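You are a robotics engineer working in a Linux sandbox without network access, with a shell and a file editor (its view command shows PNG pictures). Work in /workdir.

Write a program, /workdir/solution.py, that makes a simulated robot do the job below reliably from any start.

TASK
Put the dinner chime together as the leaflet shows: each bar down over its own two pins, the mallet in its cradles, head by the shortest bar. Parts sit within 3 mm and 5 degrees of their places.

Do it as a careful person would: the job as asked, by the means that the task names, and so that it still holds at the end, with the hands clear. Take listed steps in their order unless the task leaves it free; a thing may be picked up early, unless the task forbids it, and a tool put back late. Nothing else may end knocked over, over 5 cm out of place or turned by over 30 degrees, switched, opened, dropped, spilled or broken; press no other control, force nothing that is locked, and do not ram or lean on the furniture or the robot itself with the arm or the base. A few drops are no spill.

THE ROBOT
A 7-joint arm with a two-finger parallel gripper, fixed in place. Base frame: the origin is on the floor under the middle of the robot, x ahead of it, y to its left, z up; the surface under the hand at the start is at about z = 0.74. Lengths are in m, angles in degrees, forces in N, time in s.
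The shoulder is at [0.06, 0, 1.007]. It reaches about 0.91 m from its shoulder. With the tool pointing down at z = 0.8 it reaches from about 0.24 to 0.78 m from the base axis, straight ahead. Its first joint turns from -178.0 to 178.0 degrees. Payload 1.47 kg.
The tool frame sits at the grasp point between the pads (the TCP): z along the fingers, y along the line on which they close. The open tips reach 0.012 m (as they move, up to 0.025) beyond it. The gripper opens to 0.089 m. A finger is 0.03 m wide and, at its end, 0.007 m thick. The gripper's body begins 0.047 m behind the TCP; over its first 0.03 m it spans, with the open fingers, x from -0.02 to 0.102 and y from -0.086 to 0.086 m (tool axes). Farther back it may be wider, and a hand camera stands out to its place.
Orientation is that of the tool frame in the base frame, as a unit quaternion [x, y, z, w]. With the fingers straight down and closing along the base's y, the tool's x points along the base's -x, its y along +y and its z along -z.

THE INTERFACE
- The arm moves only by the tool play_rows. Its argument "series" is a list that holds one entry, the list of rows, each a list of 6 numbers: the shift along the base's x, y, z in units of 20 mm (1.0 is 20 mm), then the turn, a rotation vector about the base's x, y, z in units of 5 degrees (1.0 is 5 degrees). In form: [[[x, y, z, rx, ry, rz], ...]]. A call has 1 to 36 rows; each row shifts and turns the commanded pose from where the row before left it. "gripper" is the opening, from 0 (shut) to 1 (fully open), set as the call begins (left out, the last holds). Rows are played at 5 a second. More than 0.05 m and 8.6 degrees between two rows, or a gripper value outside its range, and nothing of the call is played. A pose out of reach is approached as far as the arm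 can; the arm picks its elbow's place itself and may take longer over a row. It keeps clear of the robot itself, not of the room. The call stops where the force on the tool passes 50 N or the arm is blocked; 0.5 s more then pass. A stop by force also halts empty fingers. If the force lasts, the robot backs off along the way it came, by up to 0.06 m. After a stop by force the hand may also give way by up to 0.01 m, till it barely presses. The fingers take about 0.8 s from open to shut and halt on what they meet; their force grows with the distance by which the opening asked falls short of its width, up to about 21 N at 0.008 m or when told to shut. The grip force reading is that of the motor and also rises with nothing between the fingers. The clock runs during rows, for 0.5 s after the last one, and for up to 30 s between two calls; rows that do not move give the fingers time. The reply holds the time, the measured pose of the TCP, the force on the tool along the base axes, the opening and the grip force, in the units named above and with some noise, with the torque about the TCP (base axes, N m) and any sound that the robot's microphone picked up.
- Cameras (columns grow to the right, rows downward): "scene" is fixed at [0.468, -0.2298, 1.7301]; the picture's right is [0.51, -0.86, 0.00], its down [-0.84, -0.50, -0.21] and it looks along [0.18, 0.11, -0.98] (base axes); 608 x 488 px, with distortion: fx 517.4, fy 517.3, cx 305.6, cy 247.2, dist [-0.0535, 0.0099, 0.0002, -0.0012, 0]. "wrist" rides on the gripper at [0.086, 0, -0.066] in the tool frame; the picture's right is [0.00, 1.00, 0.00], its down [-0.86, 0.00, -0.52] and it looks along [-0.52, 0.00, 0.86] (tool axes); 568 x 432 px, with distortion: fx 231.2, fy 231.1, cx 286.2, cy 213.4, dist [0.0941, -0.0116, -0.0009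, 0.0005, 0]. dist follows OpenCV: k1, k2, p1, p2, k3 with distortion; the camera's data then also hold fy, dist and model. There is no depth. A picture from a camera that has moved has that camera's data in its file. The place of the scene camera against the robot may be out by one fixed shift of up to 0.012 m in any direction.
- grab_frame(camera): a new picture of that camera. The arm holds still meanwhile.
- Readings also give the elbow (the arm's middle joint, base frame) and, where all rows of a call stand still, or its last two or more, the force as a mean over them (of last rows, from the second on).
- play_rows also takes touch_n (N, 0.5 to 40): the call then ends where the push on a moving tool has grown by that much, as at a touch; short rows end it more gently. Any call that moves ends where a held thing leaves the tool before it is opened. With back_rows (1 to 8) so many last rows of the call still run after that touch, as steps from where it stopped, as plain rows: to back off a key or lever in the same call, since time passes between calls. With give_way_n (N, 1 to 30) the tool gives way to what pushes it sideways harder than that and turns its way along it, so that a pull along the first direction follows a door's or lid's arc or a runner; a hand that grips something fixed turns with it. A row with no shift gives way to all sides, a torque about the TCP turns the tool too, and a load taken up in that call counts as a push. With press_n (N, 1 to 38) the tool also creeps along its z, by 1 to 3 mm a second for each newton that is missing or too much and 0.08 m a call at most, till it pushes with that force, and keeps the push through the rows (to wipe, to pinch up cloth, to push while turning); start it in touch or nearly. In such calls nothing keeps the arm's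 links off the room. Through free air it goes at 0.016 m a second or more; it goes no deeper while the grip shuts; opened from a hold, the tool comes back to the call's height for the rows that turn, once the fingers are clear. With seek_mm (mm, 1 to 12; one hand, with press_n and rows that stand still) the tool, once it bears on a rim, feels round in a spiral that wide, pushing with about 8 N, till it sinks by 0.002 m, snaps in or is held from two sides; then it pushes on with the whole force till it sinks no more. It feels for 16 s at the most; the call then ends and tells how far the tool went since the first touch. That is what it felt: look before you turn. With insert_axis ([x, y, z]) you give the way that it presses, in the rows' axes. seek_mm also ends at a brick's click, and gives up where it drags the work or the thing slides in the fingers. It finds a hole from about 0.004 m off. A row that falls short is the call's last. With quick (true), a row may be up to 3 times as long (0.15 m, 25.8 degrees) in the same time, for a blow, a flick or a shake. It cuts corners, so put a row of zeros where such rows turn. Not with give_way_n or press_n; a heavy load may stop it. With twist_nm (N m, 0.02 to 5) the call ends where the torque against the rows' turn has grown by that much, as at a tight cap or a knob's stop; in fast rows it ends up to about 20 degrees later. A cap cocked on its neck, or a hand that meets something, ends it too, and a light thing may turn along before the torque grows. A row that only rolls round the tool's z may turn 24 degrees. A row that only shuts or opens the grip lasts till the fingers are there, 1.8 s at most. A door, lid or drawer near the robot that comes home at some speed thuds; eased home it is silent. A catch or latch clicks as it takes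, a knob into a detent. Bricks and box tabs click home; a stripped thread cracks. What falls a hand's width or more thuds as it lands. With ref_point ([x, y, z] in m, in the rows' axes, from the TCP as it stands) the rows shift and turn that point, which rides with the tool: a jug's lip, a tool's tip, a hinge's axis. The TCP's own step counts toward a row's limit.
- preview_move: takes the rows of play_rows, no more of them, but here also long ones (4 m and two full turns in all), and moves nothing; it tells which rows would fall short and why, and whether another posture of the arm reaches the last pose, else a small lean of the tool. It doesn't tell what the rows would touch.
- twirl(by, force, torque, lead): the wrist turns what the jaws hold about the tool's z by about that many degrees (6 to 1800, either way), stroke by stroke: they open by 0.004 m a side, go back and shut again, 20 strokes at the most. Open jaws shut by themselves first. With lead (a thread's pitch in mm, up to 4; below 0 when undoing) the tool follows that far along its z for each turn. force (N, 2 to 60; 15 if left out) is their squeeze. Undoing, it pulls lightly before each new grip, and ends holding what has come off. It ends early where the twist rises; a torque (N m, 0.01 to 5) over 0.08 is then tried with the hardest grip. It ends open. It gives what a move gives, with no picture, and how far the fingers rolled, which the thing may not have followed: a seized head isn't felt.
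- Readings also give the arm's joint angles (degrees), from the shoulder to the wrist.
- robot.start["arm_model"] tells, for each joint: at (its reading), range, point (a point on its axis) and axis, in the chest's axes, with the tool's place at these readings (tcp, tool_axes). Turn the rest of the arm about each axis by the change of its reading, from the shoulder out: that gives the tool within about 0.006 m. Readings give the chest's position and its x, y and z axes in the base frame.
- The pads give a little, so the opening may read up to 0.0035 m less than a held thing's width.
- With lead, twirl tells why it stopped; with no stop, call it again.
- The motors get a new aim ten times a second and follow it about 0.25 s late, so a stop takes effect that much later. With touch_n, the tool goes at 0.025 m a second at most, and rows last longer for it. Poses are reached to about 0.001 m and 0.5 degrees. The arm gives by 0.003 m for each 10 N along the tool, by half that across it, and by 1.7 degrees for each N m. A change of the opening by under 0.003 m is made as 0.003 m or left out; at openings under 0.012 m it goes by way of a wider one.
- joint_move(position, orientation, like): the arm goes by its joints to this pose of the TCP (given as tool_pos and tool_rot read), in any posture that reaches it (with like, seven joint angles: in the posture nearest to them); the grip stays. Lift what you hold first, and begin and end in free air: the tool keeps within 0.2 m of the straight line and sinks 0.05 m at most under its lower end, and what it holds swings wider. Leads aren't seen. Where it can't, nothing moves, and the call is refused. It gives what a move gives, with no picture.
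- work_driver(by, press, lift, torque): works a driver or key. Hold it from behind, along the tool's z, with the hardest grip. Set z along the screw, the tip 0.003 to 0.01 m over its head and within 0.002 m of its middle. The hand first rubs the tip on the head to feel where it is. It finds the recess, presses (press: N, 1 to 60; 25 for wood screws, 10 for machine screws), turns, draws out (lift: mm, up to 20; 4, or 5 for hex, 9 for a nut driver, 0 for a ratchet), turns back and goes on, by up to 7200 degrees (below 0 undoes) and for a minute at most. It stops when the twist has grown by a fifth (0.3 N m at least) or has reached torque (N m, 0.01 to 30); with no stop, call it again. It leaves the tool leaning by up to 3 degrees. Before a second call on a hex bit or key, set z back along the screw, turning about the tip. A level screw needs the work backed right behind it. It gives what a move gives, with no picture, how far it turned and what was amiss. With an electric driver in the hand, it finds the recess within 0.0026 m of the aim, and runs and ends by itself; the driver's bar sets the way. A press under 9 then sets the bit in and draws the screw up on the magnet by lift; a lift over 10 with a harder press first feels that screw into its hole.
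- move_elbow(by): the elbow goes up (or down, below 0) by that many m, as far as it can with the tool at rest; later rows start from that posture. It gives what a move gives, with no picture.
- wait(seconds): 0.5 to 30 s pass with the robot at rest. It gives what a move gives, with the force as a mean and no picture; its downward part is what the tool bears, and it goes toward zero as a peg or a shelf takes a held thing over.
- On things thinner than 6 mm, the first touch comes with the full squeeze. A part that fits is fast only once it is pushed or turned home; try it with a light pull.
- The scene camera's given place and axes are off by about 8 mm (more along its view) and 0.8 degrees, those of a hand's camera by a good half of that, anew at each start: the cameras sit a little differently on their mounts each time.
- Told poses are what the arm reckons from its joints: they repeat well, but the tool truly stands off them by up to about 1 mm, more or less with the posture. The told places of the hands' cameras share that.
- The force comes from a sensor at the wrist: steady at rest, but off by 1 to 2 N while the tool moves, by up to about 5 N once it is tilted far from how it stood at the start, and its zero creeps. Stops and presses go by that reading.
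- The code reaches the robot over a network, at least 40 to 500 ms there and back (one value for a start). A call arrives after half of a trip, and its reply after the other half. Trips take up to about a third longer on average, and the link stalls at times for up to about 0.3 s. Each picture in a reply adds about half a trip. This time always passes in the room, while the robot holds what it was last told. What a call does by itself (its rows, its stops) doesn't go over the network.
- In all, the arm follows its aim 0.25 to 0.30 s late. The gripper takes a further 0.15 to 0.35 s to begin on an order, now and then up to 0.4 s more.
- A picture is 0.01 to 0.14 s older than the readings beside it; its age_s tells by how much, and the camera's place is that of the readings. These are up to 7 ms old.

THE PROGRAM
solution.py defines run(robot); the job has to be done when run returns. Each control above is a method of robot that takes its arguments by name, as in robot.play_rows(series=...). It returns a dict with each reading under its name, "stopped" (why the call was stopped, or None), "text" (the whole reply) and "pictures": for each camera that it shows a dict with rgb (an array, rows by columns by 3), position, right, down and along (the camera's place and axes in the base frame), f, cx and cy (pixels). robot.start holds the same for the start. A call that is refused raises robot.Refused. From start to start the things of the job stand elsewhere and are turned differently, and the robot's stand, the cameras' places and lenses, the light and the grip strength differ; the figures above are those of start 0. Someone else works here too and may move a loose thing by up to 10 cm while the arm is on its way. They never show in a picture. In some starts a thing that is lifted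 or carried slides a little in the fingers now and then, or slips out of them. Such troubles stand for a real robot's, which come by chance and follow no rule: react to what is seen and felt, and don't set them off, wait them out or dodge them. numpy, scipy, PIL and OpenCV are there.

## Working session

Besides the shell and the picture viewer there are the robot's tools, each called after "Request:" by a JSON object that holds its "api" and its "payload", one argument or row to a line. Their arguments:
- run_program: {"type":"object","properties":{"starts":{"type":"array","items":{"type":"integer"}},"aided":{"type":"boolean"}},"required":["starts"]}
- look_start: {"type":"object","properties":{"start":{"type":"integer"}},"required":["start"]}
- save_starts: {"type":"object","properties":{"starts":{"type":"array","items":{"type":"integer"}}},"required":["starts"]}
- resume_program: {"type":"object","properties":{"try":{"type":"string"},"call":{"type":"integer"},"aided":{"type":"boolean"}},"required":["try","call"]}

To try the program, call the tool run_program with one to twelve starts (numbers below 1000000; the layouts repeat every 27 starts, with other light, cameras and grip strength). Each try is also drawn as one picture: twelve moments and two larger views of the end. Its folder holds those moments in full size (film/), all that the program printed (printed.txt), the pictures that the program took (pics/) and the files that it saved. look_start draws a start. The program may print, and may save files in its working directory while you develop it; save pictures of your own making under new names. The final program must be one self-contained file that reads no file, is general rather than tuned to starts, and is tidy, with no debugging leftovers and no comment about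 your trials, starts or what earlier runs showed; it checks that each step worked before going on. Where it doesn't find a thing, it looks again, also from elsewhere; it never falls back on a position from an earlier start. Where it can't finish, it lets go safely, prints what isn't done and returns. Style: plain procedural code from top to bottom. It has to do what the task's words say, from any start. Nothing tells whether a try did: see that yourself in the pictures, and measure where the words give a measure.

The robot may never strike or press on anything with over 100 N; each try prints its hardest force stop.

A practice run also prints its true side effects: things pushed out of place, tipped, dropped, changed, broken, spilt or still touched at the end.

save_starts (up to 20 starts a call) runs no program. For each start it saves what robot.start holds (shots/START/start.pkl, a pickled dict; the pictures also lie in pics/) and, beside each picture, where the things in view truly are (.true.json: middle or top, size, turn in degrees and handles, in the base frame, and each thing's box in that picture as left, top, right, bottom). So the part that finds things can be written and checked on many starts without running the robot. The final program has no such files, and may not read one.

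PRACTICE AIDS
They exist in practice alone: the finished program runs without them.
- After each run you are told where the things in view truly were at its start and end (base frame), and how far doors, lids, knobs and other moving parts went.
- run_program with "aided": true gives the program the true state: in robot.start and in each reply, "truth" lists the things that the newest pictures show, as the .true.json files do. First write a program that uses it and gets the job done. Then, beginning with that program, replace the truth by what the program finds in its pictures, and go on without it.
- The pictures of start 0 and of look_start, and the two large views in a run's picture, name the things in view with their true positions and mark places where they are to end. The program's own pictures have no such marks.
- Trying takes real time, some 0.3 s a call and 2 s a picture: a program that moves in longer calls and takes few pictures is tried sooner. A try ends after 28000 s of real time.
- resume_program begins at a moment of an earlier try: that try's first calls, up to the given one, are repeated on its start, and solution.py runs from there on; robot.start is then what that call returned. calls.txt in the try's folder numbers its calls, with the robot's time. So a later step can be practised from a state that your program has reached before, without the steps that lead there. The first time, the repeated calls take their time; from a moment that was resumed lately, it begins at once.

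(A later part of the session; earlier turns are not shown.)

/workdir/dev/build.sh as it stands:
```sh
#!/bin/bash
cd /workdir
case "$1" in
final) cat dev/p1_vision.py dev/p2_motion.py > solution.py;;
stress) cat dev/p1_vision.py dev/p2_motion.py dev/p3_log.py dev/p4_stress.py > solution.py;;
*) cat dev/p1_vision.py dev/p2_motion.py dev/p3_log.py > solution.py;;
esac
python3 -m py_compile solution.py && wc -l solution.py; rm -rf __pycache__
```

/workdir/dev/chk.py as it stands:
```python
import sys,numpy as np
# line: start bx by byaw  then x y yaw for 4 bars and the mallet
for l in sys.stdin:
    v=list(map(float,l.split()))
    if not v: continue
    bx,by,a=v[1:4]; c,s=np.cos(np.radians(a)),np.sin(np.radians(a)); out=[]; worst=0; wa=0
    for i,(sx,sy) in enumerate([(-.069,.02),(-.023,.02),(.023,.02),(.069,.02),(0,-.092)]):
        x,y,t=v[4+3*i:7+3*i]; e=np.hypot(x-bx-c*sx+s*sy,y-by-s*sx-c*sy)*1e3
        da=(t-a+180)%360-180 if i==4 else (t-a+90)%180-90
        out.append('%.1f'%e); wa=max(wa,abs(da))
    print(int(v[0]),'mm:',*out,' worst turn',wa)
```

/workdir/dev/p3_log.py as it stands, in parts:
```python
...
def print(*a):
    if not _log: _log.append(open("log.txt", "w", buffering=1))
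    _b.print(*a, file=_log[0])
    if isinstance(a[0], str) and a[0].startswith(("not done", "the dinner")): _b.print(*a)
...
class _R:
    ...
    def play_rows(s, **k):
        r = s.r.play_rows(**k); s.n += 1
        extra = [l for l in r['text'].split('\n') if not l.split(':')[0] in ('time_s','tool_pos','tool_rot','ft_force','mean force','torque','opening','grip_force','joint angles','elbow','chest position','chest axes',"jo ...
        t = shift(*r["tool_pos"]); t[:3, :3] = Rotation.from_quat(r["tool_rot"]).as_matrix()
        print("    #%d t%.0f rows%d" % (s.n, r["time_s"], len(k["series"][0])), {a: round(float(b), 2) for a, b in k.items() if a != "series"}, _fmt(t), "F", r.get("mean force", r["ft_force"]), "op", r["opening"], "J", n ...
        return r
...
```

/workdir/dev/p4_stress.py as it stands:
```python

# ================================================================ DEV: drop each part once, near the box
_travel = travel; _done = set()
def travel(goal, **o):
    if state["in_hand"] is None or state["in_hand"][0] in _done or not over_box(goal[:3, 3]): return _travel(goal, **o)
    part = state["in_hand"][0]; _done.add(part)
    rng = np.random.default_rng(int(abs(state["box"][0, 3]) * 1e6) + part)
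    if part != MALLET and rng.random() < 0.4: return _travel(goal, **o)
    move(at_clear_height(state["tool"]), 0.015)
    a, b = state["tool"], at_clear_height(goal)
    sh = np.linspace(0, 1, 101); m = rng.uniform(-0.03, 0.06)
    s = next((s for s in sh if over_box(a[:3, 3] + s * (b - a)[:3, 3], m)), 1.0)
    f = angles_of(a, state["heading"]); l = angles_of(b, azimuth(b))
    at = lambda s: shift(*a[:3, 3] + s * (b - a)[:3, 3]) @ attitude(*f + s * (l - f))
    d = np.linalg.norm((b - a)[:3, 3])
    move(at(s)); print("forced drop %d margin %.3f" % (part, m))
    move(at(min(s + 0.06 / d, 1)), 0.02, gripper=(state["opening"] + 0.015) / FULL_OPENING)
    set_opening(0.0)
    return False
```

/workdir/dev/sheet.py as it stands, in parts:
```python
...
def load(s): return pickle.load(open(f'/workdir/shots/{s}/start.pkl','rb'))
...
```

```bash
cd /workdir; python3 dev/chk.py <<E
412 .656 -.132 -86 .671 -.061 -86 .675 -.106 -86 .679 -.154 -86 .681 -.199 -86 .565 -.139 -86
413 .564 -.171 -81 .574 -.1 -81 .581 -.145 -82 .588 -.191 -81 .594 -.236 -81 .473 -.185 -81
414 .657 -.237 -92 .681 -.169 -92 .679 -.214 -92 .677 -.261 -93 .675 -.307 -93 .565 -.233 -92
415 .587 -.182 -94 .612 -.114 -93 .609 -.16 -94 .606 -.207 -94 .603 -.253 -94 .496 -.176 -94
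416 .698 -.171 83 .67 -.237 -98 .676 -.192 -97 .682 -.146 -97 .688 -.1 -98 .79 -.183 83
417 .523 -.353 91 .505 -.423 -89 .504 -.377 -89 .503 -.331 -89 .502 -.285 -89 .615 -.351 91
418 .662 -.231 0 .594 -.212 -180 .638 -.212 -180 .686 -.212 180 .732 -.21 -180 .662 -.323 0
419 .492 -.166 90 .473 -.236 -90 .473 -.189 -90 .473 -.144 -90 .473 -.097 -90 .585 -.166 90
420 .612 -.172 -95 .639 -.105 -95 .635 -.151 -95 .631 -.197 -95 .627 -.243 -95 .521 -.163 -95
421 .571 -.234 83 .544 -.3 -97 .549 -.255 -97 .555 -.209 -97 .561 -.162 -97 .663 -.245 83
422 .622 -.268 -86 .637 -.197 -86 .641 -.244 -86 .644 -.29 -86 .647 -.335 -86 .53 -.274 -86
423 .639 -.242 -89 .658 -.172 -89 .659 -.22 -89 .659 -.264 -89 .66 -.311 -90 .547 -.244 -89
424 .575 -.274 -84 .588 -.203 -84 .594 -.249 -84 .598 -.295 -84 .603 -.341 -84 .484 -.283 -84
425 .596 -.181 80 .565 -.245 -100 .573 -.2 -100 .581 -.155 -100 .589 -.11 -100 .687 -.197 80
426 .598 -.215 -95 .624 -.147 -95 .62 -.193 -95 .616 -.239 -95 .613 -.286 -95 .507 -.206 -94
E
ls runs/029_start413 runs/029_start413/film; ls runs/029_start413/pics | head -8; cut -c1-170 runs/029_start413/calls.txt | head -140
```

```text
412 mm: 0.8 1.8 1.5 0.5 1.0  worst turn 0
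413 mm: 1.1 0.9 0.8 0.5 0.4  worst turn 1.0
414 mm: 1.6 1.4 0.9 0.5 0.8  worst turn 1.0
415 mm: 0.6 0.6 0.9 1.2 0.9  worst turn 1.0
416 mm: 0.3 0.9 1.1 1.4 1.0  worst turn 1.0
417 mm: 1.0 0.9 0.8 0.7 0.4  worst turn 0
418 mm: 1.4 1.4 1.4 1.4 0.0  worst turn 0
419 mm: 1.4 1.0 1.4 1.0 1.0  worst turn 0
420 mm: 1.1 1.1 1.1 1.2 1.2  worst turn 0
421 mm: 1.3 0.9 1.1 1.8 0.7  worst turn 0
422 mm: 0.8 0.7 0.6 0.5 0.5  worst turn 0
423 mm: 0.7 1.4 0.8 0.4 0.4  worst turn 1.0
424 mm: 0.4 1.5 0.7 1.0 0.8  worst turn 0
425 mm: 0.8 0.7 0.7 0.8 0.4  worst turn 0
426 mm: 1.0 0.8 0.7 1.2 1.2  worst turn 1.0
runs/029_start413:
calls.txt
film
film.png
pics
printed.txt
solution.py

runs/029_start413/film:
00_0s.png
01_16s.png
02_50s.png
03_63s.png
04_80s.png
05_93s.png
06_112s.png
07_127s.png
08_152s.png
09_171s.png
10_202s.png
11_224s.png
000_scene.json
000_scene.png
000_wrist.json
000_wrist.png
005_wrist.json
005_wrist.png
008_wrist.json
008_wrist.png
1 8.7 s play_rows
2 10.2 s joint_move
3 13.1 s play_rows
4 13.2 s grab_frame
5 16.4 s play_rows
6 16.6 s grab_frame
7 20.2 s play_rows
8 20.3 s grab_frame
9 38.6 s play_rows
10 39.9 s joint_move
11 44.4 s play_rows
12 44.5 s grab_frame
13 50.5 s play_rows
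14 52.8 s play_rows
15 52.9 s grab_frame
16 55.0 s play_rows
17 55.1 s grab_frame
18 57.5 s play_rows
19 57.6 s grab_frame
20 59.3 s play_rows
21 61.2 s play_rows
22 61.3 s grab_frame
23 63.2 s play_rows
24 66.5 s play_rows
25 66.6 s grab_frame
26 68.6 s play_rows
27 68.7 s grab_frame
28 70.6 s play_rows
29 71.7 s play_rows
30 71.8 s grab_frame
31 74.1 s play_rows
32 75.8 s play_rows
33 77.6 s play_rows
34 77.7 s grab_frame
35 80.5 s play_rows
36 80.6 s grab_frame
37 85.3 s play_rows
38 87.5 s play_rows
39 87.6 s grab_frame
40 89.8 s play_rows
41 89.9 s grab_frame
42 92.5 s play_rows
43 92.6 s grab_frame
44 94.3 s play_rows
45 96.2 s play_rows
46 96.3 s grab_frame
47 98.7 s play_rows
48 101.3 s play_rows
49 101.5 s grab_frame
50 103.6 s play_rows
51 103.8 s grab_frame
52 105.7 s play_rows
53 106.7 s play_rows
54 106.8 s grab_frame
55 108.8 s play_rows
56 110.4 s play_rows
57 112.3 s play_rows
58 112.4 s grab_frame
59 114.9 s play_rows
60 115.1 s grab_frame
61 120.3 s play_rows
62 122.5 s play_rows
63 122.7 s grab_frame
64 124.8 s play_rows
65 124.9 s grab_frame
66 127.3 s play_rows
67 127.4 s grab_frame
68 129.3 s play_rows
69 131.2 s play_rows
70 131.3 s grab_frame
71 133.2 s play_rows
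72 135.4 s play_rows
73 135.6 s grab_frame
74 137.5 s play_rows
75 137.6 s grab_frame
76 139.6 s play_rows
77 140.7 s play_rows
78 140.8 s grab_frame
79 142.7 s play_rows
80 144.3 s play_rows
81 146.2 s play_rows
82 146.4 s grab_frame
83 149.7 s play_rows
84 149.8 s grab_frame
85 152.2 s play_rows
86 154.4 s play_rows
87 154.6 s grab_frame
88 156.5 s play_rows
89 156.6 s grab_frame
90 159.2 s play_rows
91 159.3 s grab_frame
92 161.0 s play_rows
93 162.9 s play_rows
94 163.0 s grab_frame
95 165.3 s play_rows
96 168.8 s play_rows
97 168.9 s grab_frame
98 171.1 s play_rows
99 171.2 s grab_frame
100 173.1 s play_rows
101 173.2 s grab_frame
102 175.1 s play_rows
103 176.2 s play_rows
104 176.3 s grab_frame
105 178.2 s play_rows
106 179.8 s play_rows
107 181.7 s play_rows
108 181.8 s grab_frame
109 186.4 s play_rows
110 186.5 s grab_frame
111 189.2 s play_rows
112 191.3 s play_rows
113 191.4 s grab_frame
114 193.6 s play_rows
115 193.7 s grab_frame
116 196.0 s play_rows
117 196.1 s grab_frame
118 198.1 s play_rows
119 199.9 s play_rows
120 200.0 s grab_frame
121 201.9 s play_rows
122 204.6 s play_rows
123 204.7 s grab_frame
124 206.8 s play_rows
125 207.0 s grab_frame
126 209.0 s play_rows
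127 210.0 s play_rows
128 210.1 s grab_frame
129 212.1 s play_rows
130 213.7 s play_rows
131 215.6 s play_rows
132 215.7 s grab_frame
133 219.1 s play_rows
134 219.2 s grab_frame
135 224.2 s play_rows
```

View /workdir/runs/029_start417/film.png

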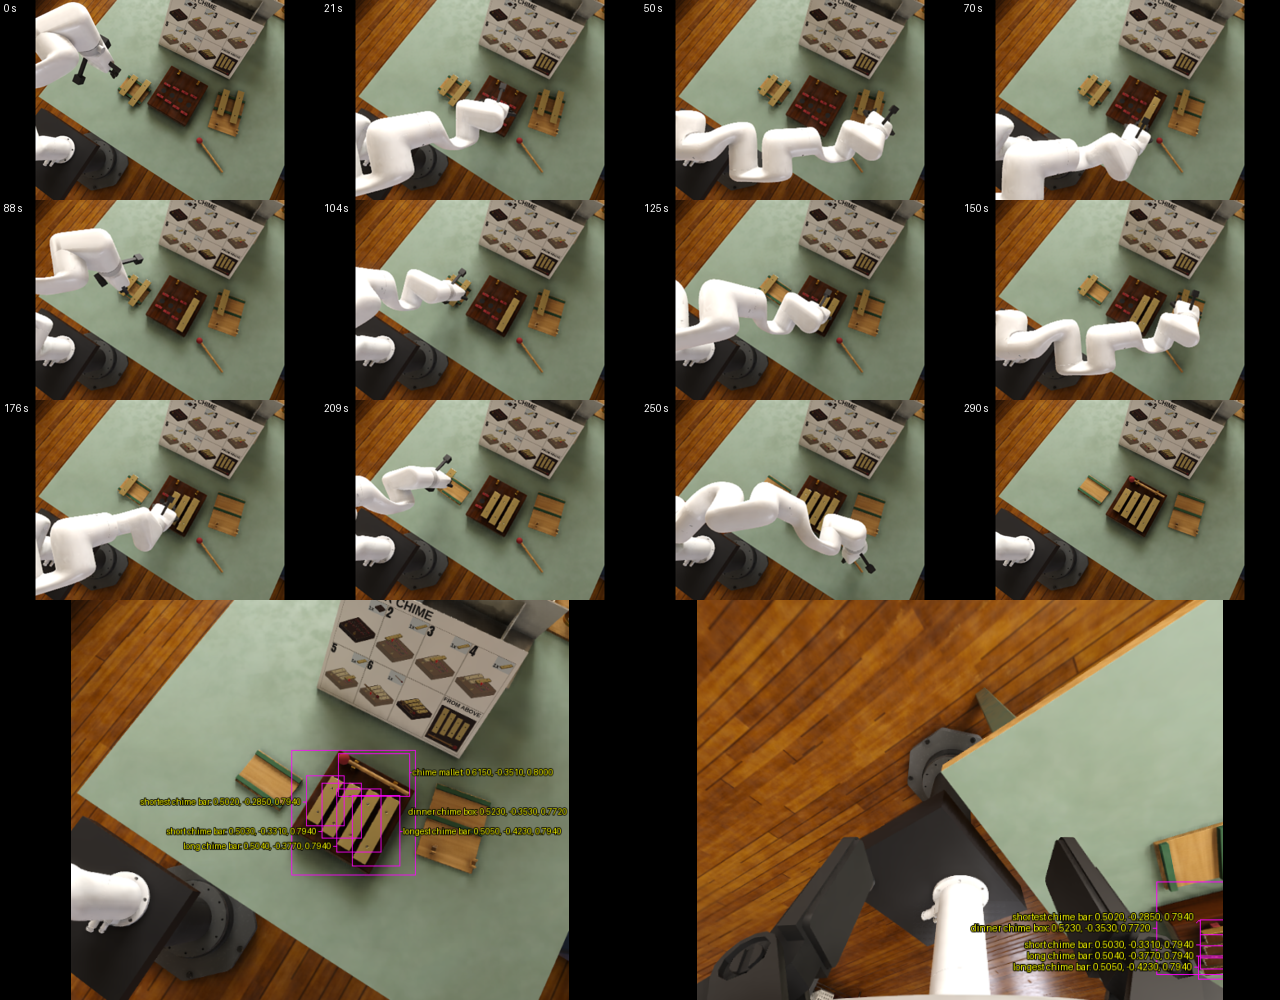

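```bash
cd /workdir; dev/build.sh
```

```text
1232 solution.py
```

Request:
{"api": "run_program", "payload": {
  "starts": [413],
  "aided": true
}}

```text
start 413: the program ran to its end; ended at 228 s after 137 calls; force stops 0; side effects: none; picture: runs/031_start413/film.png
truly, at the start (base frame, m): dinner chime box middle [0.564, -0.171, 0.772], turned -81.0 degrees; longest chime bar middle [0.577, -0.426, 0.756], turned -92.0 degrees; long chime bar middle [0.653, 0.038, 0.756], turned -126.0 degrees; short chime bar middle [0.58, -0.356, 0.756], turned -92.0 degrees; shortest chime bar middle [0.695, 0.094, 0.756], turned -126.0 degrees; chime mallet middle [0.46, -0.406, 0.763], turned -92.0 degrees; left bar rest middle [0.674, 0.066, 0.746], turned -126.0 degrees
truly, at the end (base frame, m): dinner chime box middle [0.564, -0.171, 0.772], turned -81.0 degrees; longest chime bar middle [0.573, -0.101, 0.794], turned -81.0 degrees; long chime bar middle [0.581, -0.146, 0.794], turned -81.0 degrees; short chime bar middle [0.588, -0.191, 0.794], turned -81.0 degrees; shortest chime bar middle [0.595, -0.237, 0.794], turned -81.0 degrees; chime mallet middle [0.473, -0.186, 0.8], turned -81.0 degrees
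the dinner chime is together
```

```bash
cd /workdir; python3 - <<E
import re
for l in open('runs/031_start413/log.txt'):
    m=re.search(r'F \[(.*?)\]',l)
    if l.startswith('>>'): print(l[:20].strip(),end=' | ')
    if m:
        f=[float(x) for x in m[1].split(',')]
        if max(map(abs,f))>2.5: print('\n',l.strip()[:260])
E
echo; grep -n "plan_grip" runs/031_start413/log.txt | cut -c1-150; head -14 runs/031_start413/log.txt | grep '#' | cut -c1-200; grep -m12 '#' runs/031_start413/log.txt | cut -c1-200
```

```text
>> fit_part (0, 0) | >> pick (0, <0.5764 | >> set_in (0) | >> fit_part (1, 0) | >> pick (1, <0.6521 | >> set_in (1) | >> fit_part (2, 0) | >> pick (2, <0.5794 | >> set_in (2) | >> fit_part (3, 0) | >> pick (3, <0.6936 | >> set_in (3) | >> fit_part (4, 0) | >> pick (4, <0.4590 | >> set_in (4) | 
 #128 t212 rows7 {'touch_n': 3.0} <0.4704 -0.1707 0.8200 | -80.9 23.1 -0.0> F [-1.05, 0.45, 3.61] op 0.0099 J [23, 8, -40, 141, -36, 28, 96] ["stopped in row 7: the force on the tool changed by as much as was asked; the commanded pose now lies on the row's line

35:  plan_grip = (<0.5727 -0.4268 0.7782 | -2.2 25.8 2.2>, 0.0480, <-0.0056 0.0000 0.0201 | -180.0 -25.0 0.0>)  (0.0s)
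40:  plan_grip = (<0.5733 -0.4262 0.7772 | -2.3 25.0 0.0>, 0.0480, <-0.0056 0.0000 0.0201 | -180.0 -25.0 0.0>)  (0.0s)
91:  plan_grip = (<0.6488 0.0406 0.7787 | -35.9 27.5 -0.9>, 0.0480, <-0.0056 0.0000 0.0201 | -180.0 -25.0 0.0>)  (0.0s)
96:  plan_grip = (<0.6499 0.0394 0.7771 | -36.1 25.0 -0.0>, 0.0480, <-0.0056 0.0000 0.0201 | -180.0 -25.0 0.0>)  (0.0s)
152:  plan_grip = (<0.5756 -0.3558 0.7783 | -2.3 25.8 -0.4>, 0.0480, <-0.0056 0.0000 0.0201 | -180.0 -25.0 0.0>)  (0.0s)
157:  plan_grip = (<0.5759 -0.3564 0.7772 | -2.2 25.0 -0.0>, 0.0480, <-0.0056 0.0000 0.0201 | -180.0 -25.0 0.0>)  (0.0s)
213:  plan_grip = (<0.6908 0.0953 0.7767 | -36.1 24.4 1.1>, 0.0480, <-0.0056 0.0000 0.0201 | -180.0 -25.0 0.0>)  (0.0s)
218:  plan_grip = (<0.6913 0.0959 0.7771 | -36.3 25.0 -0.0>, 0.0480, <-0.0056 0.0000 0.0201 | -180.0 -25.0 0.0>)  (0.0s)
269:  plan_grip = (<0.4596 -0.3910 0.7833 | -92.3 24.7 0.0>, 0.0264, <0.0057 -0.0000 0.0246 | 0.0 25.0 0.0>)  (0.0s)
274:  plan_grip = (<0.4597 -0.3916 0.7830 | -92.4 24.0 0.0>, 0.0264, <0.0057 -0.0000 0.0246 | 0.0 25.0 0.0>)  (0.0s)
    #1 t9 rows36 {} <0.4198 -0.1489 1.0200 | -22.6 -0.1 0.1> F [0.17, 0.05, 0.16] op 0.0889 J [12, -20, -30, 125, -10, 72, 9] 
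    #2 joint_move [0.4199, -0.1499, 1.0201] [-22.0, -17.0, -0.0, 126.0, 0.0, 71.0, -0.0] None
    #3 t13 rows11 {'gripper': 1.0} <0.5740 -0.1294 0.8599 | -66.9 25.0 -0.1> F [0.32, -0.27, -0.16] op 0.0889 J [-18, 13, 10, 124, -41, 37, 90] 
    #4 picture wrist
    #1 t9 rows36 {} <0.4198 -0.1489 1.0200 | -22.6 -0.1 0.1> F [0.17, 0.05, 0.16] op 0.0889 J [12, -20, -30, 125, -10, 72, 9] 
    #2 joint_move [0.4199, -0.1499, 1.0201] [-22.0, -17.0, -0.0, 126.0, 0.0, 71.0, -0.0] None
    #3 t13 rows11 {'gripper': 1.0} <0.5740 -0.1294 0.8599 | -66.9 25.0 -0.1> F [0.32, -0.27, -0.16] op 0.0889 J [-18, 13, 10, 124, -41, 37, 90] 
    #4 picture wrist
    #5 t17 rows10 {'gripper': 1.0} <0.5341 -0.1652 0.8898 | -19.0 25.0 0.1> F [0.04, -0.1, 0.02] op 0.0889 J [-32, 0, 13, 141, 1, 14, -1] 
    #6 picture wrist
    #7 t20 rows11 {'gripper': 1.0} <0.5401 -0.1907 0.8604 | 30.7 25.1 0.1> F [0.09, -0.09, 0.22] op 0.0889 J [-41, 11, 14, 128, 35, 33, -86] 
    #8 picture wrist
    #9 t35 rows12 {} <0.4201 -0.1490 1.0202 | -22.3 -0.2 -0.3> F [-0.15, 0.16, 0.18] op 0.0889 J [-45, -18, 20, 125, 6, 72, -5] 
    #10 joint_move [0.4201, -0.1502, 1.0197] [-23.0, -17.0, 0.0, 126.0, 0.0, 71.0, 0.0] None
    #11 t40 rows14 {'gripper': 1.0} <0.5688 -0.4117 0.8605 | -2.6 24.7 -0.0> F [0.67, -0.63, 0.07] op 0.0889 J [-40, 31, -2, 100, 30, 34, -62] 
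    #12 picture wrist
```

```bash
cd /workdir; cat > solution.py <<E
def run(robot):
    s = robot.start
    print({k: s.get(k) for k in ("time_s", "tool_pos", "ft_force", "opening", "stopped")})
E
```

```text
(no output)
```

Request:
{"api": "resume_program", "payload": {
  "try": "029_start413",
  "call": 69,
  "aided": true
}}

```text
start 413: the program ran to its end; ended at 131 s after 0 calls; force stops 0; side effects: chime bar2 is still touched; picture: runs/032_start413/film.png
truly, at the start (base frame, m): dinner chime box middle [0.564, -0.171, 0.772], turned -81.0 degrees; longest chime bar middle [0.577, -0.426, 0.756], turned -92.0 degrees; long chime bar middle [0.653, 0.038, 0.756], turned -126.0 degrees; short chime bar middle [0.58, -0.356, 0.756], turned -92.0 degrees; shortest chime bar middle [0.695, 0.094, 0.756], turned -126.0 degrees; chime mallet middle [0.46, -0.406, 0.763], turned -92.0 degrees; left bar rest middle [0.674, 0.066, 0.746], turned -126.0 degrees
truly, at the end (base frame, m): dinner chime box middle [0.564, -0.171, 0.772], turned -81.0 degrees; longest chime bar middle [0.574, -0.101, 0.794], turned -81.0 degrees; long chime bar middle [0.581, -0.146, 0.794], turned -81.0 degrees; short chime bar middle [0.581, -0.356, 0.781], turned -92.0 degrees; shortest chime bar middle [0.695, 0.094, 0.756], turned -126.0 degrees; chime mallet middle [0.46, -0.406, 0.763], turned -92.0 degrees; right bar rest middle [0.534, -0.39, 0.754], turned -92.0 degrees; leaflet middle [0.884, -0.24, 0.873], turned -87.0 degrees; left bar rest middle [0.674, 0.066, 0.746], turned -126.0 degrees
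{'time_s': 131.2, 'tool_pos': [0.5766, -0.3554, 0.8024], 'ft_force': [0.3, -0.2, -1.5], 'opening': 0.0319, 'stopped': None}
```

```bash
cd /workdir; python3 - <<E
import json,glob,numpy as np
def rd(d):
    L=[l.split() for l in open(d+'/calls.txt')]; t=[0]+[float(l[1]) for l in L]
    return [(int(l[0]),l[3],round(t[i+1]-t[i],1)) for i,l in enumerate(L)]
a,b=rd('runs/029_start413'),rd('runs/031_start413')
print([(n,d) for n,k,d in a if k!='grab_frame'])
print([(n,d) for n,k,d in b if k!='grab_frame'])
for d in ('029','031'):
    print([ (f.split('/')[-1][:3],)+tuple((np.array(json.load(open(f))['position'])*1e3).round().astype(int).tolist()) for f in sorted(glob.glob('runs/%s_start413/pics/*wrist.json'%d))])
E
cat runs/029_start413/printed.txt
```

```text
[(1, 8.7), (2, 1.5), (3, 2.9), (5, 3.2), (7, 3.6), (9, 18.3), (10, 1.3), (11, 4.5), (13, 6.0), (14, 2.3), (16, 2.1), (18, 2.4), (20, 1.7), (21, 1.9), (23, 1.9), (24, 3.3), (26, 2.0), (28, 1.9), (29, 1.1), (31, 2.3), (32, 1.7), (33, 1.8), (35, 2.8), (37, 4.7), (38, 2.2), (40, 2.2), (42, 2.6), (44, 1.7), (45, 1.9), (47, 2.4), (48, 2.6), (50, 2.1), (52, 1.9), (53, 1.0), (55, 2.0), (56, 1.6), (57, 1.9), (59, 2.5), (61, 5.2), (62, 2.2), (64, 2.1), (66, 2.4), (68, 1.9), (69, 1.9), (71, 1.9), (72, 2.2), (74, 1.9), (76, 2.0), (77, 1.1), (79, 1.9), (80, 1.6), (81, 1.9), (83, 3.3), (85, 2.4), (86, 2.2), (88, 1.9), (90, 2.6), (92, 1.7), (93, 1.9), (95, 2.3), (96, 3.5), (98, 2.2), (100, 1.9), (102, 1.9), (103, 1.1), (105, 1.9), (106, 1.6), (107, 1.9), (109, 4.6), (111, 2.7), (112, 2.1), (114, 2.2), (116, 2.3), (118, 2.0), (119, 1.8), (121, 1.9), (122, 2.7), (124, 2.1), (126, 2.0), (127, 1.0), (129, 2.0), (130, 1.6), (131, 1.9), (133, 3.4), (135, 5.0)]
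[(1, 8.7), (2, 1.5), (3, 2.9), (5, 3.4), (7, 3.6), (9, 14.2), (10, 1.3), (11, 4.4), (13, 7.1), (14, 2.2), (16, 2.1), (18, 2.6), (20, 2.5), (21, 1.8), (23, 2.0), (24, 3.2), (26, 2.0), (28, 1.9), (29, 1.1), (31, 2.4), (32, 1.4), (33, 1.9), (35, 2.7), (37, 3.8), (38, 2.1), (40, 2.2), (42, 2.3), (44, 1.8), (45, 1.8), (47, 2.4), (48, 2.7), (50, 1.9), (52, 2.0), (54, 1.9), (55, 1.1), (57, 2.4), (58, 1.6), (59, 1.9), (61, 2.6), (63, 8.1), (64, 2.2), (66, 2.2), (68, 2.4), (70, 1.9), (71, 1.9), (73, 2.0), (74, 2.2), (76, 2.3), (78, 1.9), (80, 2.0), (81, 1.0), (83, 1.9), (84, 1.7), (85, 1.8), (87, 3.6), (89, 3.0), (90, 2.3), (92, 1.9), (94, 2.5), (96, 2.0), (97, 1.8), (99, 2.4), (100, 3.5), (102, 1.9), (104, 1.9), (105, 1.2), (107, 1.9), (108, 1.7), (109, 1.8), (111, 4.6), (113, 2.5), (114, 1.9), (116, 2.1), (118, 2.6), (120, 1.9), (121, 1.9), (123, 1.9), (124, 2.7), (126, 2.2), (128, 2.1), (129, 1.1), (131, 1.9), (132, 1.7), (133, 1.8), (135, 3.4), (137, 5.0)]
[('000', 290, 109, 1144), ('005', 592, -174, 956), ('008', 581, -182, 987), ('010', 584, -164, 956), ('016', 619, -414, 955), ('020', 622, -432, 925), ('022', 623, -428, 904), ('025', 624, -428, 874), ('028', 624, -428, 898), ('032', 620, -93, 950), ('035', 619, -94, 931), ('038', 619, -93, 912), ('043', 618, -93, 953), ('046', 672, 26, 957), ('050', 688, 14, 927), ('052', 690, 9, 904), ('054', 691, 10, 873), ('058', 690, 9, 898), ('062', 624, -138, 951), ('064', 625, -138, 930), ('068', 626, -140, 912), ('073', 626, -140, 952), ('075', 602, -356, 957), ('079', 624, -358, 926), ('081', 626, -358, 904), ('084', 626, -358, 874), ('087', 627, -357, 899), ('091', 633, -183, 950), ('093', 633, -184, 930), ('096', 634, -184, 912), ('101', 634, -184, 953), ('103', 713, 84, 956), ('107', 733, 64, 922), ('109', 732, 66, 904), ('111',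 733, 66, 873), ('115', 732, 65, 898), ('118', 644, -229, 948), ('121', 642, -229, 929), ('123', 642, -228, 928), ('126', 643, -229, 911), ('131', 643, -229, 952), ('133', 457, -426, 958), ('137', 457, -442, 930), ('139', 458, -443, 909), ('141', 457, -444, 878), ('144', 457, -444, 903), ('148', 478, -220, 956), ('150', 478, -223, 936), ('153', 479, -223, 915), ('158', 478, -223, 956), ('160', 583, -178, 976)]
[('000', 290, 109, 1144), ('005', 594, -176, 957), ('008', 581, -182, 987), ('010', 583, -165, 957), ('016', 620, -414, 957), ('020', 621, -433, 925), ('022', 624, -429, 904), ('025', 624, -427, 874), ('028', 624, -428, 898), ('032', 618, -92, 950), ('035', 620, -92, 931), ('038', 618, -93, 912), ('043', 619, -93, 953), ('046', 670, 26, 957), ('050', 686, 15, 928), ('052', 690, 10, 903), ('054', 691, 10, 874), ('058', 691, 10, 898), ('062', 626, -138, 950), ('064', 627, -139, 932), ('066', 626, -138, 930), ('070', 626, -138, 912), ('075', 627, -139, 953), ('077', 601, -356, 956), ('081', 624, -357, 925), ('083', 626, -358, 904), ('086', 625, -358, 874), ('089', 626, -358, 899), ('093', 631, -184, 950), ('095', 633, -183, 930), ('097', 633, -184, 930), ('101', 633, -184, 912), ('105', 633, -184, 953), ('108', 712, 84, 957), ('111', 732, 64, 923), ('113', 732, 67, 904), ('116', 732, 66, 874), ('119', 732, 66, 898), ('123', 642, -229, 949), ('125', 641, -228, 930), ('128', 641, -229, 912), ('133', 641, -229, 952), ('135', 457, -427, 958), ('138', 458, -441, 930), ('141', 457, -444, 909), ('143', 458, -443, 879), ('146', 458, -444, 903), ('150', 478, -220, 956), ('152', 479, -223, 935), ('155', 479, -224, 915), ('160', 479, -224, 956), ('162', 582, -178, 976)]
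the dinner chime is together
```

Request:
{"api": "resume_program", "payload": {
  "try": "029_start413",
  "call": 28,
  "aided": true
}}

```text
start 413: the program ran to its end; ended at 71 s after 0 calls; force stops 0; side effects: chime bar0 is still touched; picture: runs/033_start413/film.png
truly, at the start (base frame, m): dinner chime box middle [0.564, -0.171, 0.772], turned -81.0 degrees; longest chime bar middle [0.577, -0.426, 0.756], turned -92.0 degrees; long chime bar middle [0.653, 0.038, 0.756], turned -126.0 degrees; short chime bar middle [0.58, -0.356, 0.756], turned -92.0 degrees; shortest chime bar middle [0.695, 0.094, 0.756], turned -126.0 degrees; chime mallet middle [0.46, -0.406, 0.763], turned -92.0 degrees; left bar rest middle [0.674, 0.066, 0.746], turned -126.0 degrees
truly, at the end (base frame, m): dinner chime box middle [0.564, -0.171, 0.772], turned -81.0 degrees; longest chime bar middle [0.573, -0.101, 0.795], turned -81.0 degrees; long chime bar middle [0.653, 0.038, 0.756], turned -126.0 degrees; short chime bar middle [0.58, -0.356, 0.756], turned -92.0 degrees; shortest chime bar middle [0.695, 0.094, 0.756], turned -126.0 degrees; chime mallet middle [0.46, -0.406, 0.763], turned -92.0 degrees; left bar rest middle [0.674, 0.066, 0.746], turned -126.0 degrees; right bar rest middle [0.534, -0.39, 0.754], turned -92.0 degrees; leaflet middle [0.884, -0.24, 0.873], turned -87.0 degrees
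{'time_s': 70.6, 'tool_pos': [0.5701, -0.1011, 0.8158], 'ft_force': [0.2, 0.0, -0.7], 'opening': 0.0319, 'stopped': "stopped in row 6: the force on the tool changed by as much as was asked; the commanded pose now lies on the row's line, as far along as the tool got"}
```

Request:
{"api": "resume_program", "payload": {
  "try": "029_start413",
  "call": 52,
  "aided": true
}}

```text
start 413: the program ran to its end; ended at 106 s after 0 calls; force stops 0; side effects: chime bar1 is still touched; chime bar0 is still touched; picture: runs/034_start413/film.png
truly, at the start (base frame, m): dinner chime box middle [0.564, -0.171, 0.772], turned -81.0 degrees; longest chime bar middle [0.577, -0.426, 0.756], turned -92.0 degrees; long chime bar middle [0.653, 0.038, 0.756], turned -126.0 degrees; short chime bar middle [0.58, -0.356, 0.756], turned -92.0 degrees; shortest chime bar middle [0.695, 0.094, 0.756], turned -126.0 degrees; chime mallet middle [0.46, -0.406, 0.763], turned -92.0 degrees; left bar rest middle [0.674, 0.066, 0.746], turned -126.0 degrees
truly, at the end (base frame, m): dinner chime box middle [0.564, -0.171, 0.772], turned -81.0 degrees; longest chime bar middle [0.574, -0.101, 0.794], turned -81.0 degrees; long chime bar middle [0.581, -0.146, 0.795], turned -81.0 degrees; short chime bar middle [0.58, -0.356, 0.756], turned -92.0 degrees; shortest chime bar middle [0.695, 0.094, 0.756], turned -126.0 degrees; chime mallet middle [0.46, -0.406, 0.763], turned -92.0 degrees; left bar rest middle [0.674, 0.066, 0.746], turned -126.0 degrees; right bar rest middle [0.534, -0.39, 0.754], turned -92.0 degrees; leaflet middle [0.884, -0.24, 0.873], turned -87.0 degrees
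{'time_s': 105.7, 'tool_pos': [0.5768, -0.1465, 0.8151], 'ft_force': [-0.5, -0.8, 0.7], 'opening': 0.0319, 'stopped': "stopped in row 6: the force on the tool changed by as much as was asked; the commanded pose now lies on the row's line, as far along as the tool got"}
```

Request:
{"api": "resume_program", "payload": {
  "try": "029_start413",
  "call": 76,
  "aided": true
}}

```text
start 413: the program ran to its end; ended at 140 s after 0 calls; force stops 0; side effects: chime bar2 is still touched; picture: runs/035_start413/film.png
truly, at the start (base frame, m): dinner chime box middle [0.564, -0.171, 0.772], turned -81.0 degrees; longest chime bar middle [0.577, -0.426, 0.756], turned -92.0 degrees; long chime bar middle [0.653, 0.038, 0.756], turned -126.0 degrees; short chime bar middle [0.58, -0.356, 0.756], turned -92.0 degrees; shortest chime bar middle [0.695, 0.094, 0.756], turned -126.0 degrees; chime mallet middle [0.46, -0.406, 0.763], turned -92.0 degrees; left bar rest middle [0.674, 0.066, 0.746], turned -126.0 degrees
truly, at the end (base frame, m): dinner chime box middle [0.564, -0.171, 0.772], turned -81.0 degrees; longest chime bar middle [0.574, -0.101, 0.794], turned -81.0 degrees; long chime bar middle [0.581, -0.146, 0.794], turned -81.0 degrees; short chime bar middle [0.588, -0.191, 0.795], turned -81.0 degrees; shortest chime bar middle [0.695, 0.094, 0.756], turned -126.0 degrees; chime mallet middle [0.46, -0.406, 0.763], turned -92.0 degrees; right bar rest middle [0.534, -0.39, 0.754], turned -92.0 degrees; left bar rest middle [0.674, 0.066, 0.746], turned -126.0 degrees; leaflet middle [0.884, -0.24, 0.873], turned -87.0 degrees
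{'time_s': 139.6, 'tool_pos': [0.5839, -0.1916, 0.8156], 'ft_force': [-0.3, -0.1, -0.1], 'opening': 0.0319, 'stopped': "stopped in row 6: the force on the tool changed by as much as was asked; the commanded pose now lies on the row's line, as far along as the tool got"}
```

Request:
{"api": "resume_program", "payload": {
  "try": "029_start413",
  "call": 102,
  "aided": true
}}

```text
start 413: the program ran to its end; ended at 175 s after 0 calls; force stops 1, the hardest at 50 N; side effects: chime bar3 is still touched; chime bar2 is still touched; picture: runs/036_start413/film.png
truly, at the start (base frame, m): dinner chime box middle [0.564, -0.171, 0.772], turned -81.0 degrees; longest chime bar middle [0.577, -0.426, 0.756], turned -92.0 degrees; long chime bar middle [0.653, 0.038, 0.756], turned -126.0 degrees; short chime bar middle [0.58, -0.356, 0.756], turned -92.0 degrees; shortest chime bar middle [0.695, 0.094, 0.756], turned -126.0 degrees; chime mallet middle [0.46, -0.406, 0.763], turned -92.0 degrees; left bar rest middle [0.674, 0.066, 0.746], turned -126.0 degrees
truly, at the end (base frame, m): dinner chime box middle [0.564, -0.171, 0.772], turned -81.0 degrees; longest chime bar middle [0.574, -0.1, 0.794], turned -81.0 degrees; long chime bar middle [0.581, -0.145, 0.794], turned -82.0 degrees; short chime bar middle [0.588, -0.191, 0.794], turned -81.0 degrees; shortest chime bar middle [0.594, -0.236, 0.795], turned -81.0 degrees; chime mallet middle [0.46, -0.406, 0.763], turned -92.0 degrees; right bar rest middle [0.534, -0.39, 0.754], turned -92.0 degrees; leaflet middle [0.884, -0.24, 0.873], turned -87.0 degrees; left bar rest middle [0.674, 0.066, 0.746], turned -126.0 degrees
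{'time_s': 175.1, 'tool_pos': [0.5909, -0.2358, 0.8154], 'ft_force': [-0.1, -0.8, 0.5], 'opening': 0.0319, 'stopped': 'stopped in row 6: the force on the tool passed its limit at 50 N (the readings are from after the stop); the commanded pose is now the measured one'}
```

Request:
{"api": "resume_program", "payload": {
  "try": "029_start413",
  "call": 126,
  "aided": true
}}

```text
start 413: the program ran to its end; ended at 209 s after 0 calls; force stops 1, the hardest at 50 N; side effects: chime mallet is still touched; picture: runs/037_start413/film.png
truly, at the start (base frame, m): dinner chime box middle [0.564, -0.171, 0.772], turned -81.0 degrees; longest chime bar middle [0.577, -0.426, 0.756], turned -92.0 degrees; long chime bar middle [0.653, 0.038, 0.756], turned -126.0 degrees; short chime bar middle [0.58, -0.356, 0.756], turned -92.0 degrees; shortest chime bar middle [0.695, 0.094, 0.756], turned -126.0 degrees; chime mallet middle [0.46, -0.406, 0.763], turned -92.0 degrees; left bar rest middle [0.674, 0.066, 0.746], turned -126.0 degrees
truly, at the end (base frame, m): dinner chime box middle [0.564, -0.171, 0.772], turned -81.0 degrees; longest chime bar middle [0.574, -0.1, 0.794], turned -81.0 degrees; long chime bar middle [0.581, -0.145, 0.794], turned -82.0 degrees; short chime bar middle [0.588, -0.191, 0.794], turned -81.0 degrees; shortest chime bar middle [0.594, -0.236, 0.794], turned -81.0 degrees; chime mallet middle [0.473, -0.185, 0.8], turned -81.0 degrees; right bar rest middle [0.534, -0.39, 0.754], turned -92.0 degrees; left bar rest middle [0.674, 0.066, 0.746], turned -126.0 degrees; leaflet middle [0.884, -0.24, 0.873], turned -87.0 degrees
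{'time_s': 209.0, 'tool_pos': [0.4707, -0.1711, 0.8196], 'ft_force': [0.0, 0.0, -0.3], 'opening': 0.0099, 'stopped': "stopped in row 6: the force on the tool changed by as much as was asked; the commanded pose now lies on the row's line, as far along as the tool got"}
```

```bash
cd /workdir; cat > solution.py <<E
import numpy as np
def run(robot):
    p = np.array(robot.start["tool_pos"]); top = p.copy(); goal = np.array([0.5909, -0.2358, 0.812])
    for step in (0.005, 0.002):
        out = []
        for touch in (8, 12, 16, 22, 30, 40):
            s = ""
            for _ in range(4):
                n = int(np.ceil((p[2] - goal[2]) / step))
                r = robot.play_rows(series=[[[*((goal - p) / n / 0.02).tolist(), 0, 0, 0]] * n + [[0] * 6] * 2], touch_n=touch)
                s += "-" if not r["stopped"] else "F" if "limit" in r["stopped"] else "t"
                f = r["ft_force"][2]
                p = np.array(r["tool_pos"])
                r = robot.play_rows(series=[[[0, 0, float(0.009 / 2 / 0.02), 0, 0, 0]] * 2 + [[0] * 6] * 3])
                p = np.array(r["tool_pos"])
            out.append((touch, s, f))
        print(step, out)
E
```

```text
(no output)
```

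Request:
{"api": "resume_program", "payload": {
  "try": "029_start413",
  "call": 101,
  "aided": true
}}

```text
start 413: the program ran to its end; ended at 337 s after 96 calls; force stops 0; side effects: chime bar3 is still touched; picture: runs/038_start413/film.png
truly, at the start (base frame, m): dinner chime box middle [0.564, -0.171, 0.772], turned -81.0 degrees; longest chime bar middle [0.577, -0.426, 0.756], turned -92.0 degrees; long chime bar middle [0.653, 0.038, 0.756], turned -126.0 degrees; short chime bar middle [0.58, -0.356, 0.756], turned -92.0 degrees; shortest chime bar middle [0.695, 0.094, 0.756], turned -126.0 degrees; chime mallet middle [0.46, -0.406, 0.763], turned -92.0 degrees; left bar rest middle [0.674, 0.066, 0.746], turned -126.0 degrees
truly, at the end (base frame, m): dinner chime box middle [0.563, -0.171, 0.772], turned -81.0 degrees; longest chime bar middle [0.574, -0.1, 0.794], turned -81.0 degrees; long chime bar middle [0.58, -0.145, 0.794], turned -82.0 degrees; short chime bar middle [0.587, -0.19, 0.794], turned -82.0 degrees; shortest chime bar middle [0.594, -0.235, 0.802], turned -81.0 degrees; chime mallet middle [0.46, -0.406, 0.763], turned -92.0 degrees; right bar rest middle [0.534, -0.39, 0.754], turned -92.0 degrees; leaflet middle [0.884, -0.24, 0.873], turned -87.0 degrees; left bar rest middle [0.674, 0.066, 0.746], turned -126.0 degrees
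0.005 [(8, 't---', 2.4), (12, '----', 3.4), (16, '----', 3.1), (22, '----', 2.3), (30, '----', 3.2), (40, '----', 2.9)]
0.002 [(8, '----', 2.3), (12, '----', 1.6), (16, '----', 0.8), (22, '----', 1.7), (30, '----', 0.0), (40, '----', 1.1)]
```

```bash
cd /workdir; cat > solution.py <<E
import numpy as np
def run(robot):
    p = np.array(robot.start["tool_pos"]); base = np.array([0.5909, -0.2358, 0.812])
    def go(goal, step, **k):
        nonlocal p
        n = int(np.ceil(np.linalg.norm(goal - p) / step))
        r = robot.play_rows(series=[[[*((goal - p) / n / 0.02).tolist(), 0, 0, 0]] * n + [[0] * 6] * 2], **k)
        p = np.array(r["tool_pos"]); return r
    for rad in (0.0008, 0.0014, 0.002):
        for step in (0.005, 0.002):
            out = []
            for a in np.radians(np.arange(0, 360, 45)):
                off = rad * np.array([np.cos(a), np.sin(a), 0])
                go(np.array([p[0], p[1], 0.8345]), 0.01); go(base + off + [0, 0, 0.023], 0.01)
                r = go(base + off, step, touch_n=14)
                out.append(("-" if not r["stopped"] else "F" if "limit" in r["stopped"] else "t") + "%.0f/%.0f" % ((p[2] - base[2]) * 1e3, np.linalg.norm(r["ft_force"])))
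            print(rad, step, *out)
E
```

```text
(no output)
```

Request:
{"api": "resume_program", "payload": {
  "try": "029_start413",
  "call": 101,
  "aided": true
}}

```text
start 413: the program ran to its end; ended at 432 s after 144 calls; force stops 0; side effects: chime bar3 is still touched; picture: runs/039_start413/film.png
truly, at the start (base frame, m): dinner chime box middle [0.564, -0.171, 0.772], turned -81.0 degrees; longest chime bar middle [0.577, -0.426, 0.756], turned -92.0 degrees; long chime bar middle [0.653, 0.038, 0.756], turned -126.0 degrees; short chime bar middle [0.58, -0.356, 0.756], turned -92.0 degrees; shortest chime bar middle [0.695, 0.094, 0.756], turned -126.0 degrees; chime mallet middle [0.46, -0.406, 0.763], turned -92.0 degrees; left bar rest middle [0.674, 0.066, 0.746], turned -126.0 degrees
truly, at the end (base frame, m): dinner chime box middle [0.563, -0.171, 0.772], turned -82.0 degrees; longest chime bar middle [0.573, -0.1, 0.794], turned -82.0 degrees; long chime bar middle [0.58, -0.145, 0.794], turned -82.0 degrees; short chime bar middle [0.587, -0.19, 0.794], turned -82.0 degrees; shortest chime bar middle [0.596, -0.238, 0.809], turned -81.0 degrees; chime mallet middle [0.46, -0.406, 0.763], turned -92.0 degrees; right bar rest middle [0.534, -0.39, 0.754], turned -92.0 degrees; leaflet middle [0.884, -0.24, 0.873], turned -87.0 degrees; left bar rest middle [0.674, 0.066, 0.746], turned -126.0 degrees
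0.0008 0.005 -3/4 -3/5 -3/4 -3/5 -3/4 -3/4 -2/2 -2/3
0.0008 0.002 -2/3 -2/5 -3/4 -2/2 -3/4 -2/3 -2/2 -2/3
0.0014 0.005 -2/2 -2/4 -2/3 -2/3 -2/3 -2/3 -2/4 t15/2
0.0014 0.002 t16/1 -2/5 -1/3 -2/3 -2/1 -2/2 -2/5 -1/2
0.002 0.005 t15/1 t15/0 t15/1 -1/3 -1/3 -1/1 t14/1 t12/2
0.002 0.002 t14/1 t14/1 t13/2 -1/1 -1/0 -1/3 t14/0 t14/1
```

```bash
cd /workdir; dev/build.sh final; cmp solution.py dev/final_028.py && cmp solution.py runs/029_start413/solution.py && echo same as tested; python3 - <<E
import cv2,glob,numpy as np
ims=[]
for d in sorted(glob.glob('/workdir/runs/029_*')+glob.glob('/workdir/runs/030_*')):
    f=cv2.imread(d+'/film.png'); im=f[600:1000,70:570].copy(); cv2.putText(im,d[-3:],(5,25),0,.8,(255,255,255),2); ims.append(im)
while len(ims)%4: ims.append(ims[0]*0)
cv2.imwrite('/workdir/dev/b.png',np.vstack([np.hstack(ims[i:i+4]) for i in range(0,len(ims),4)]))
E
```

```text
1171 solution.py
same as tested
```

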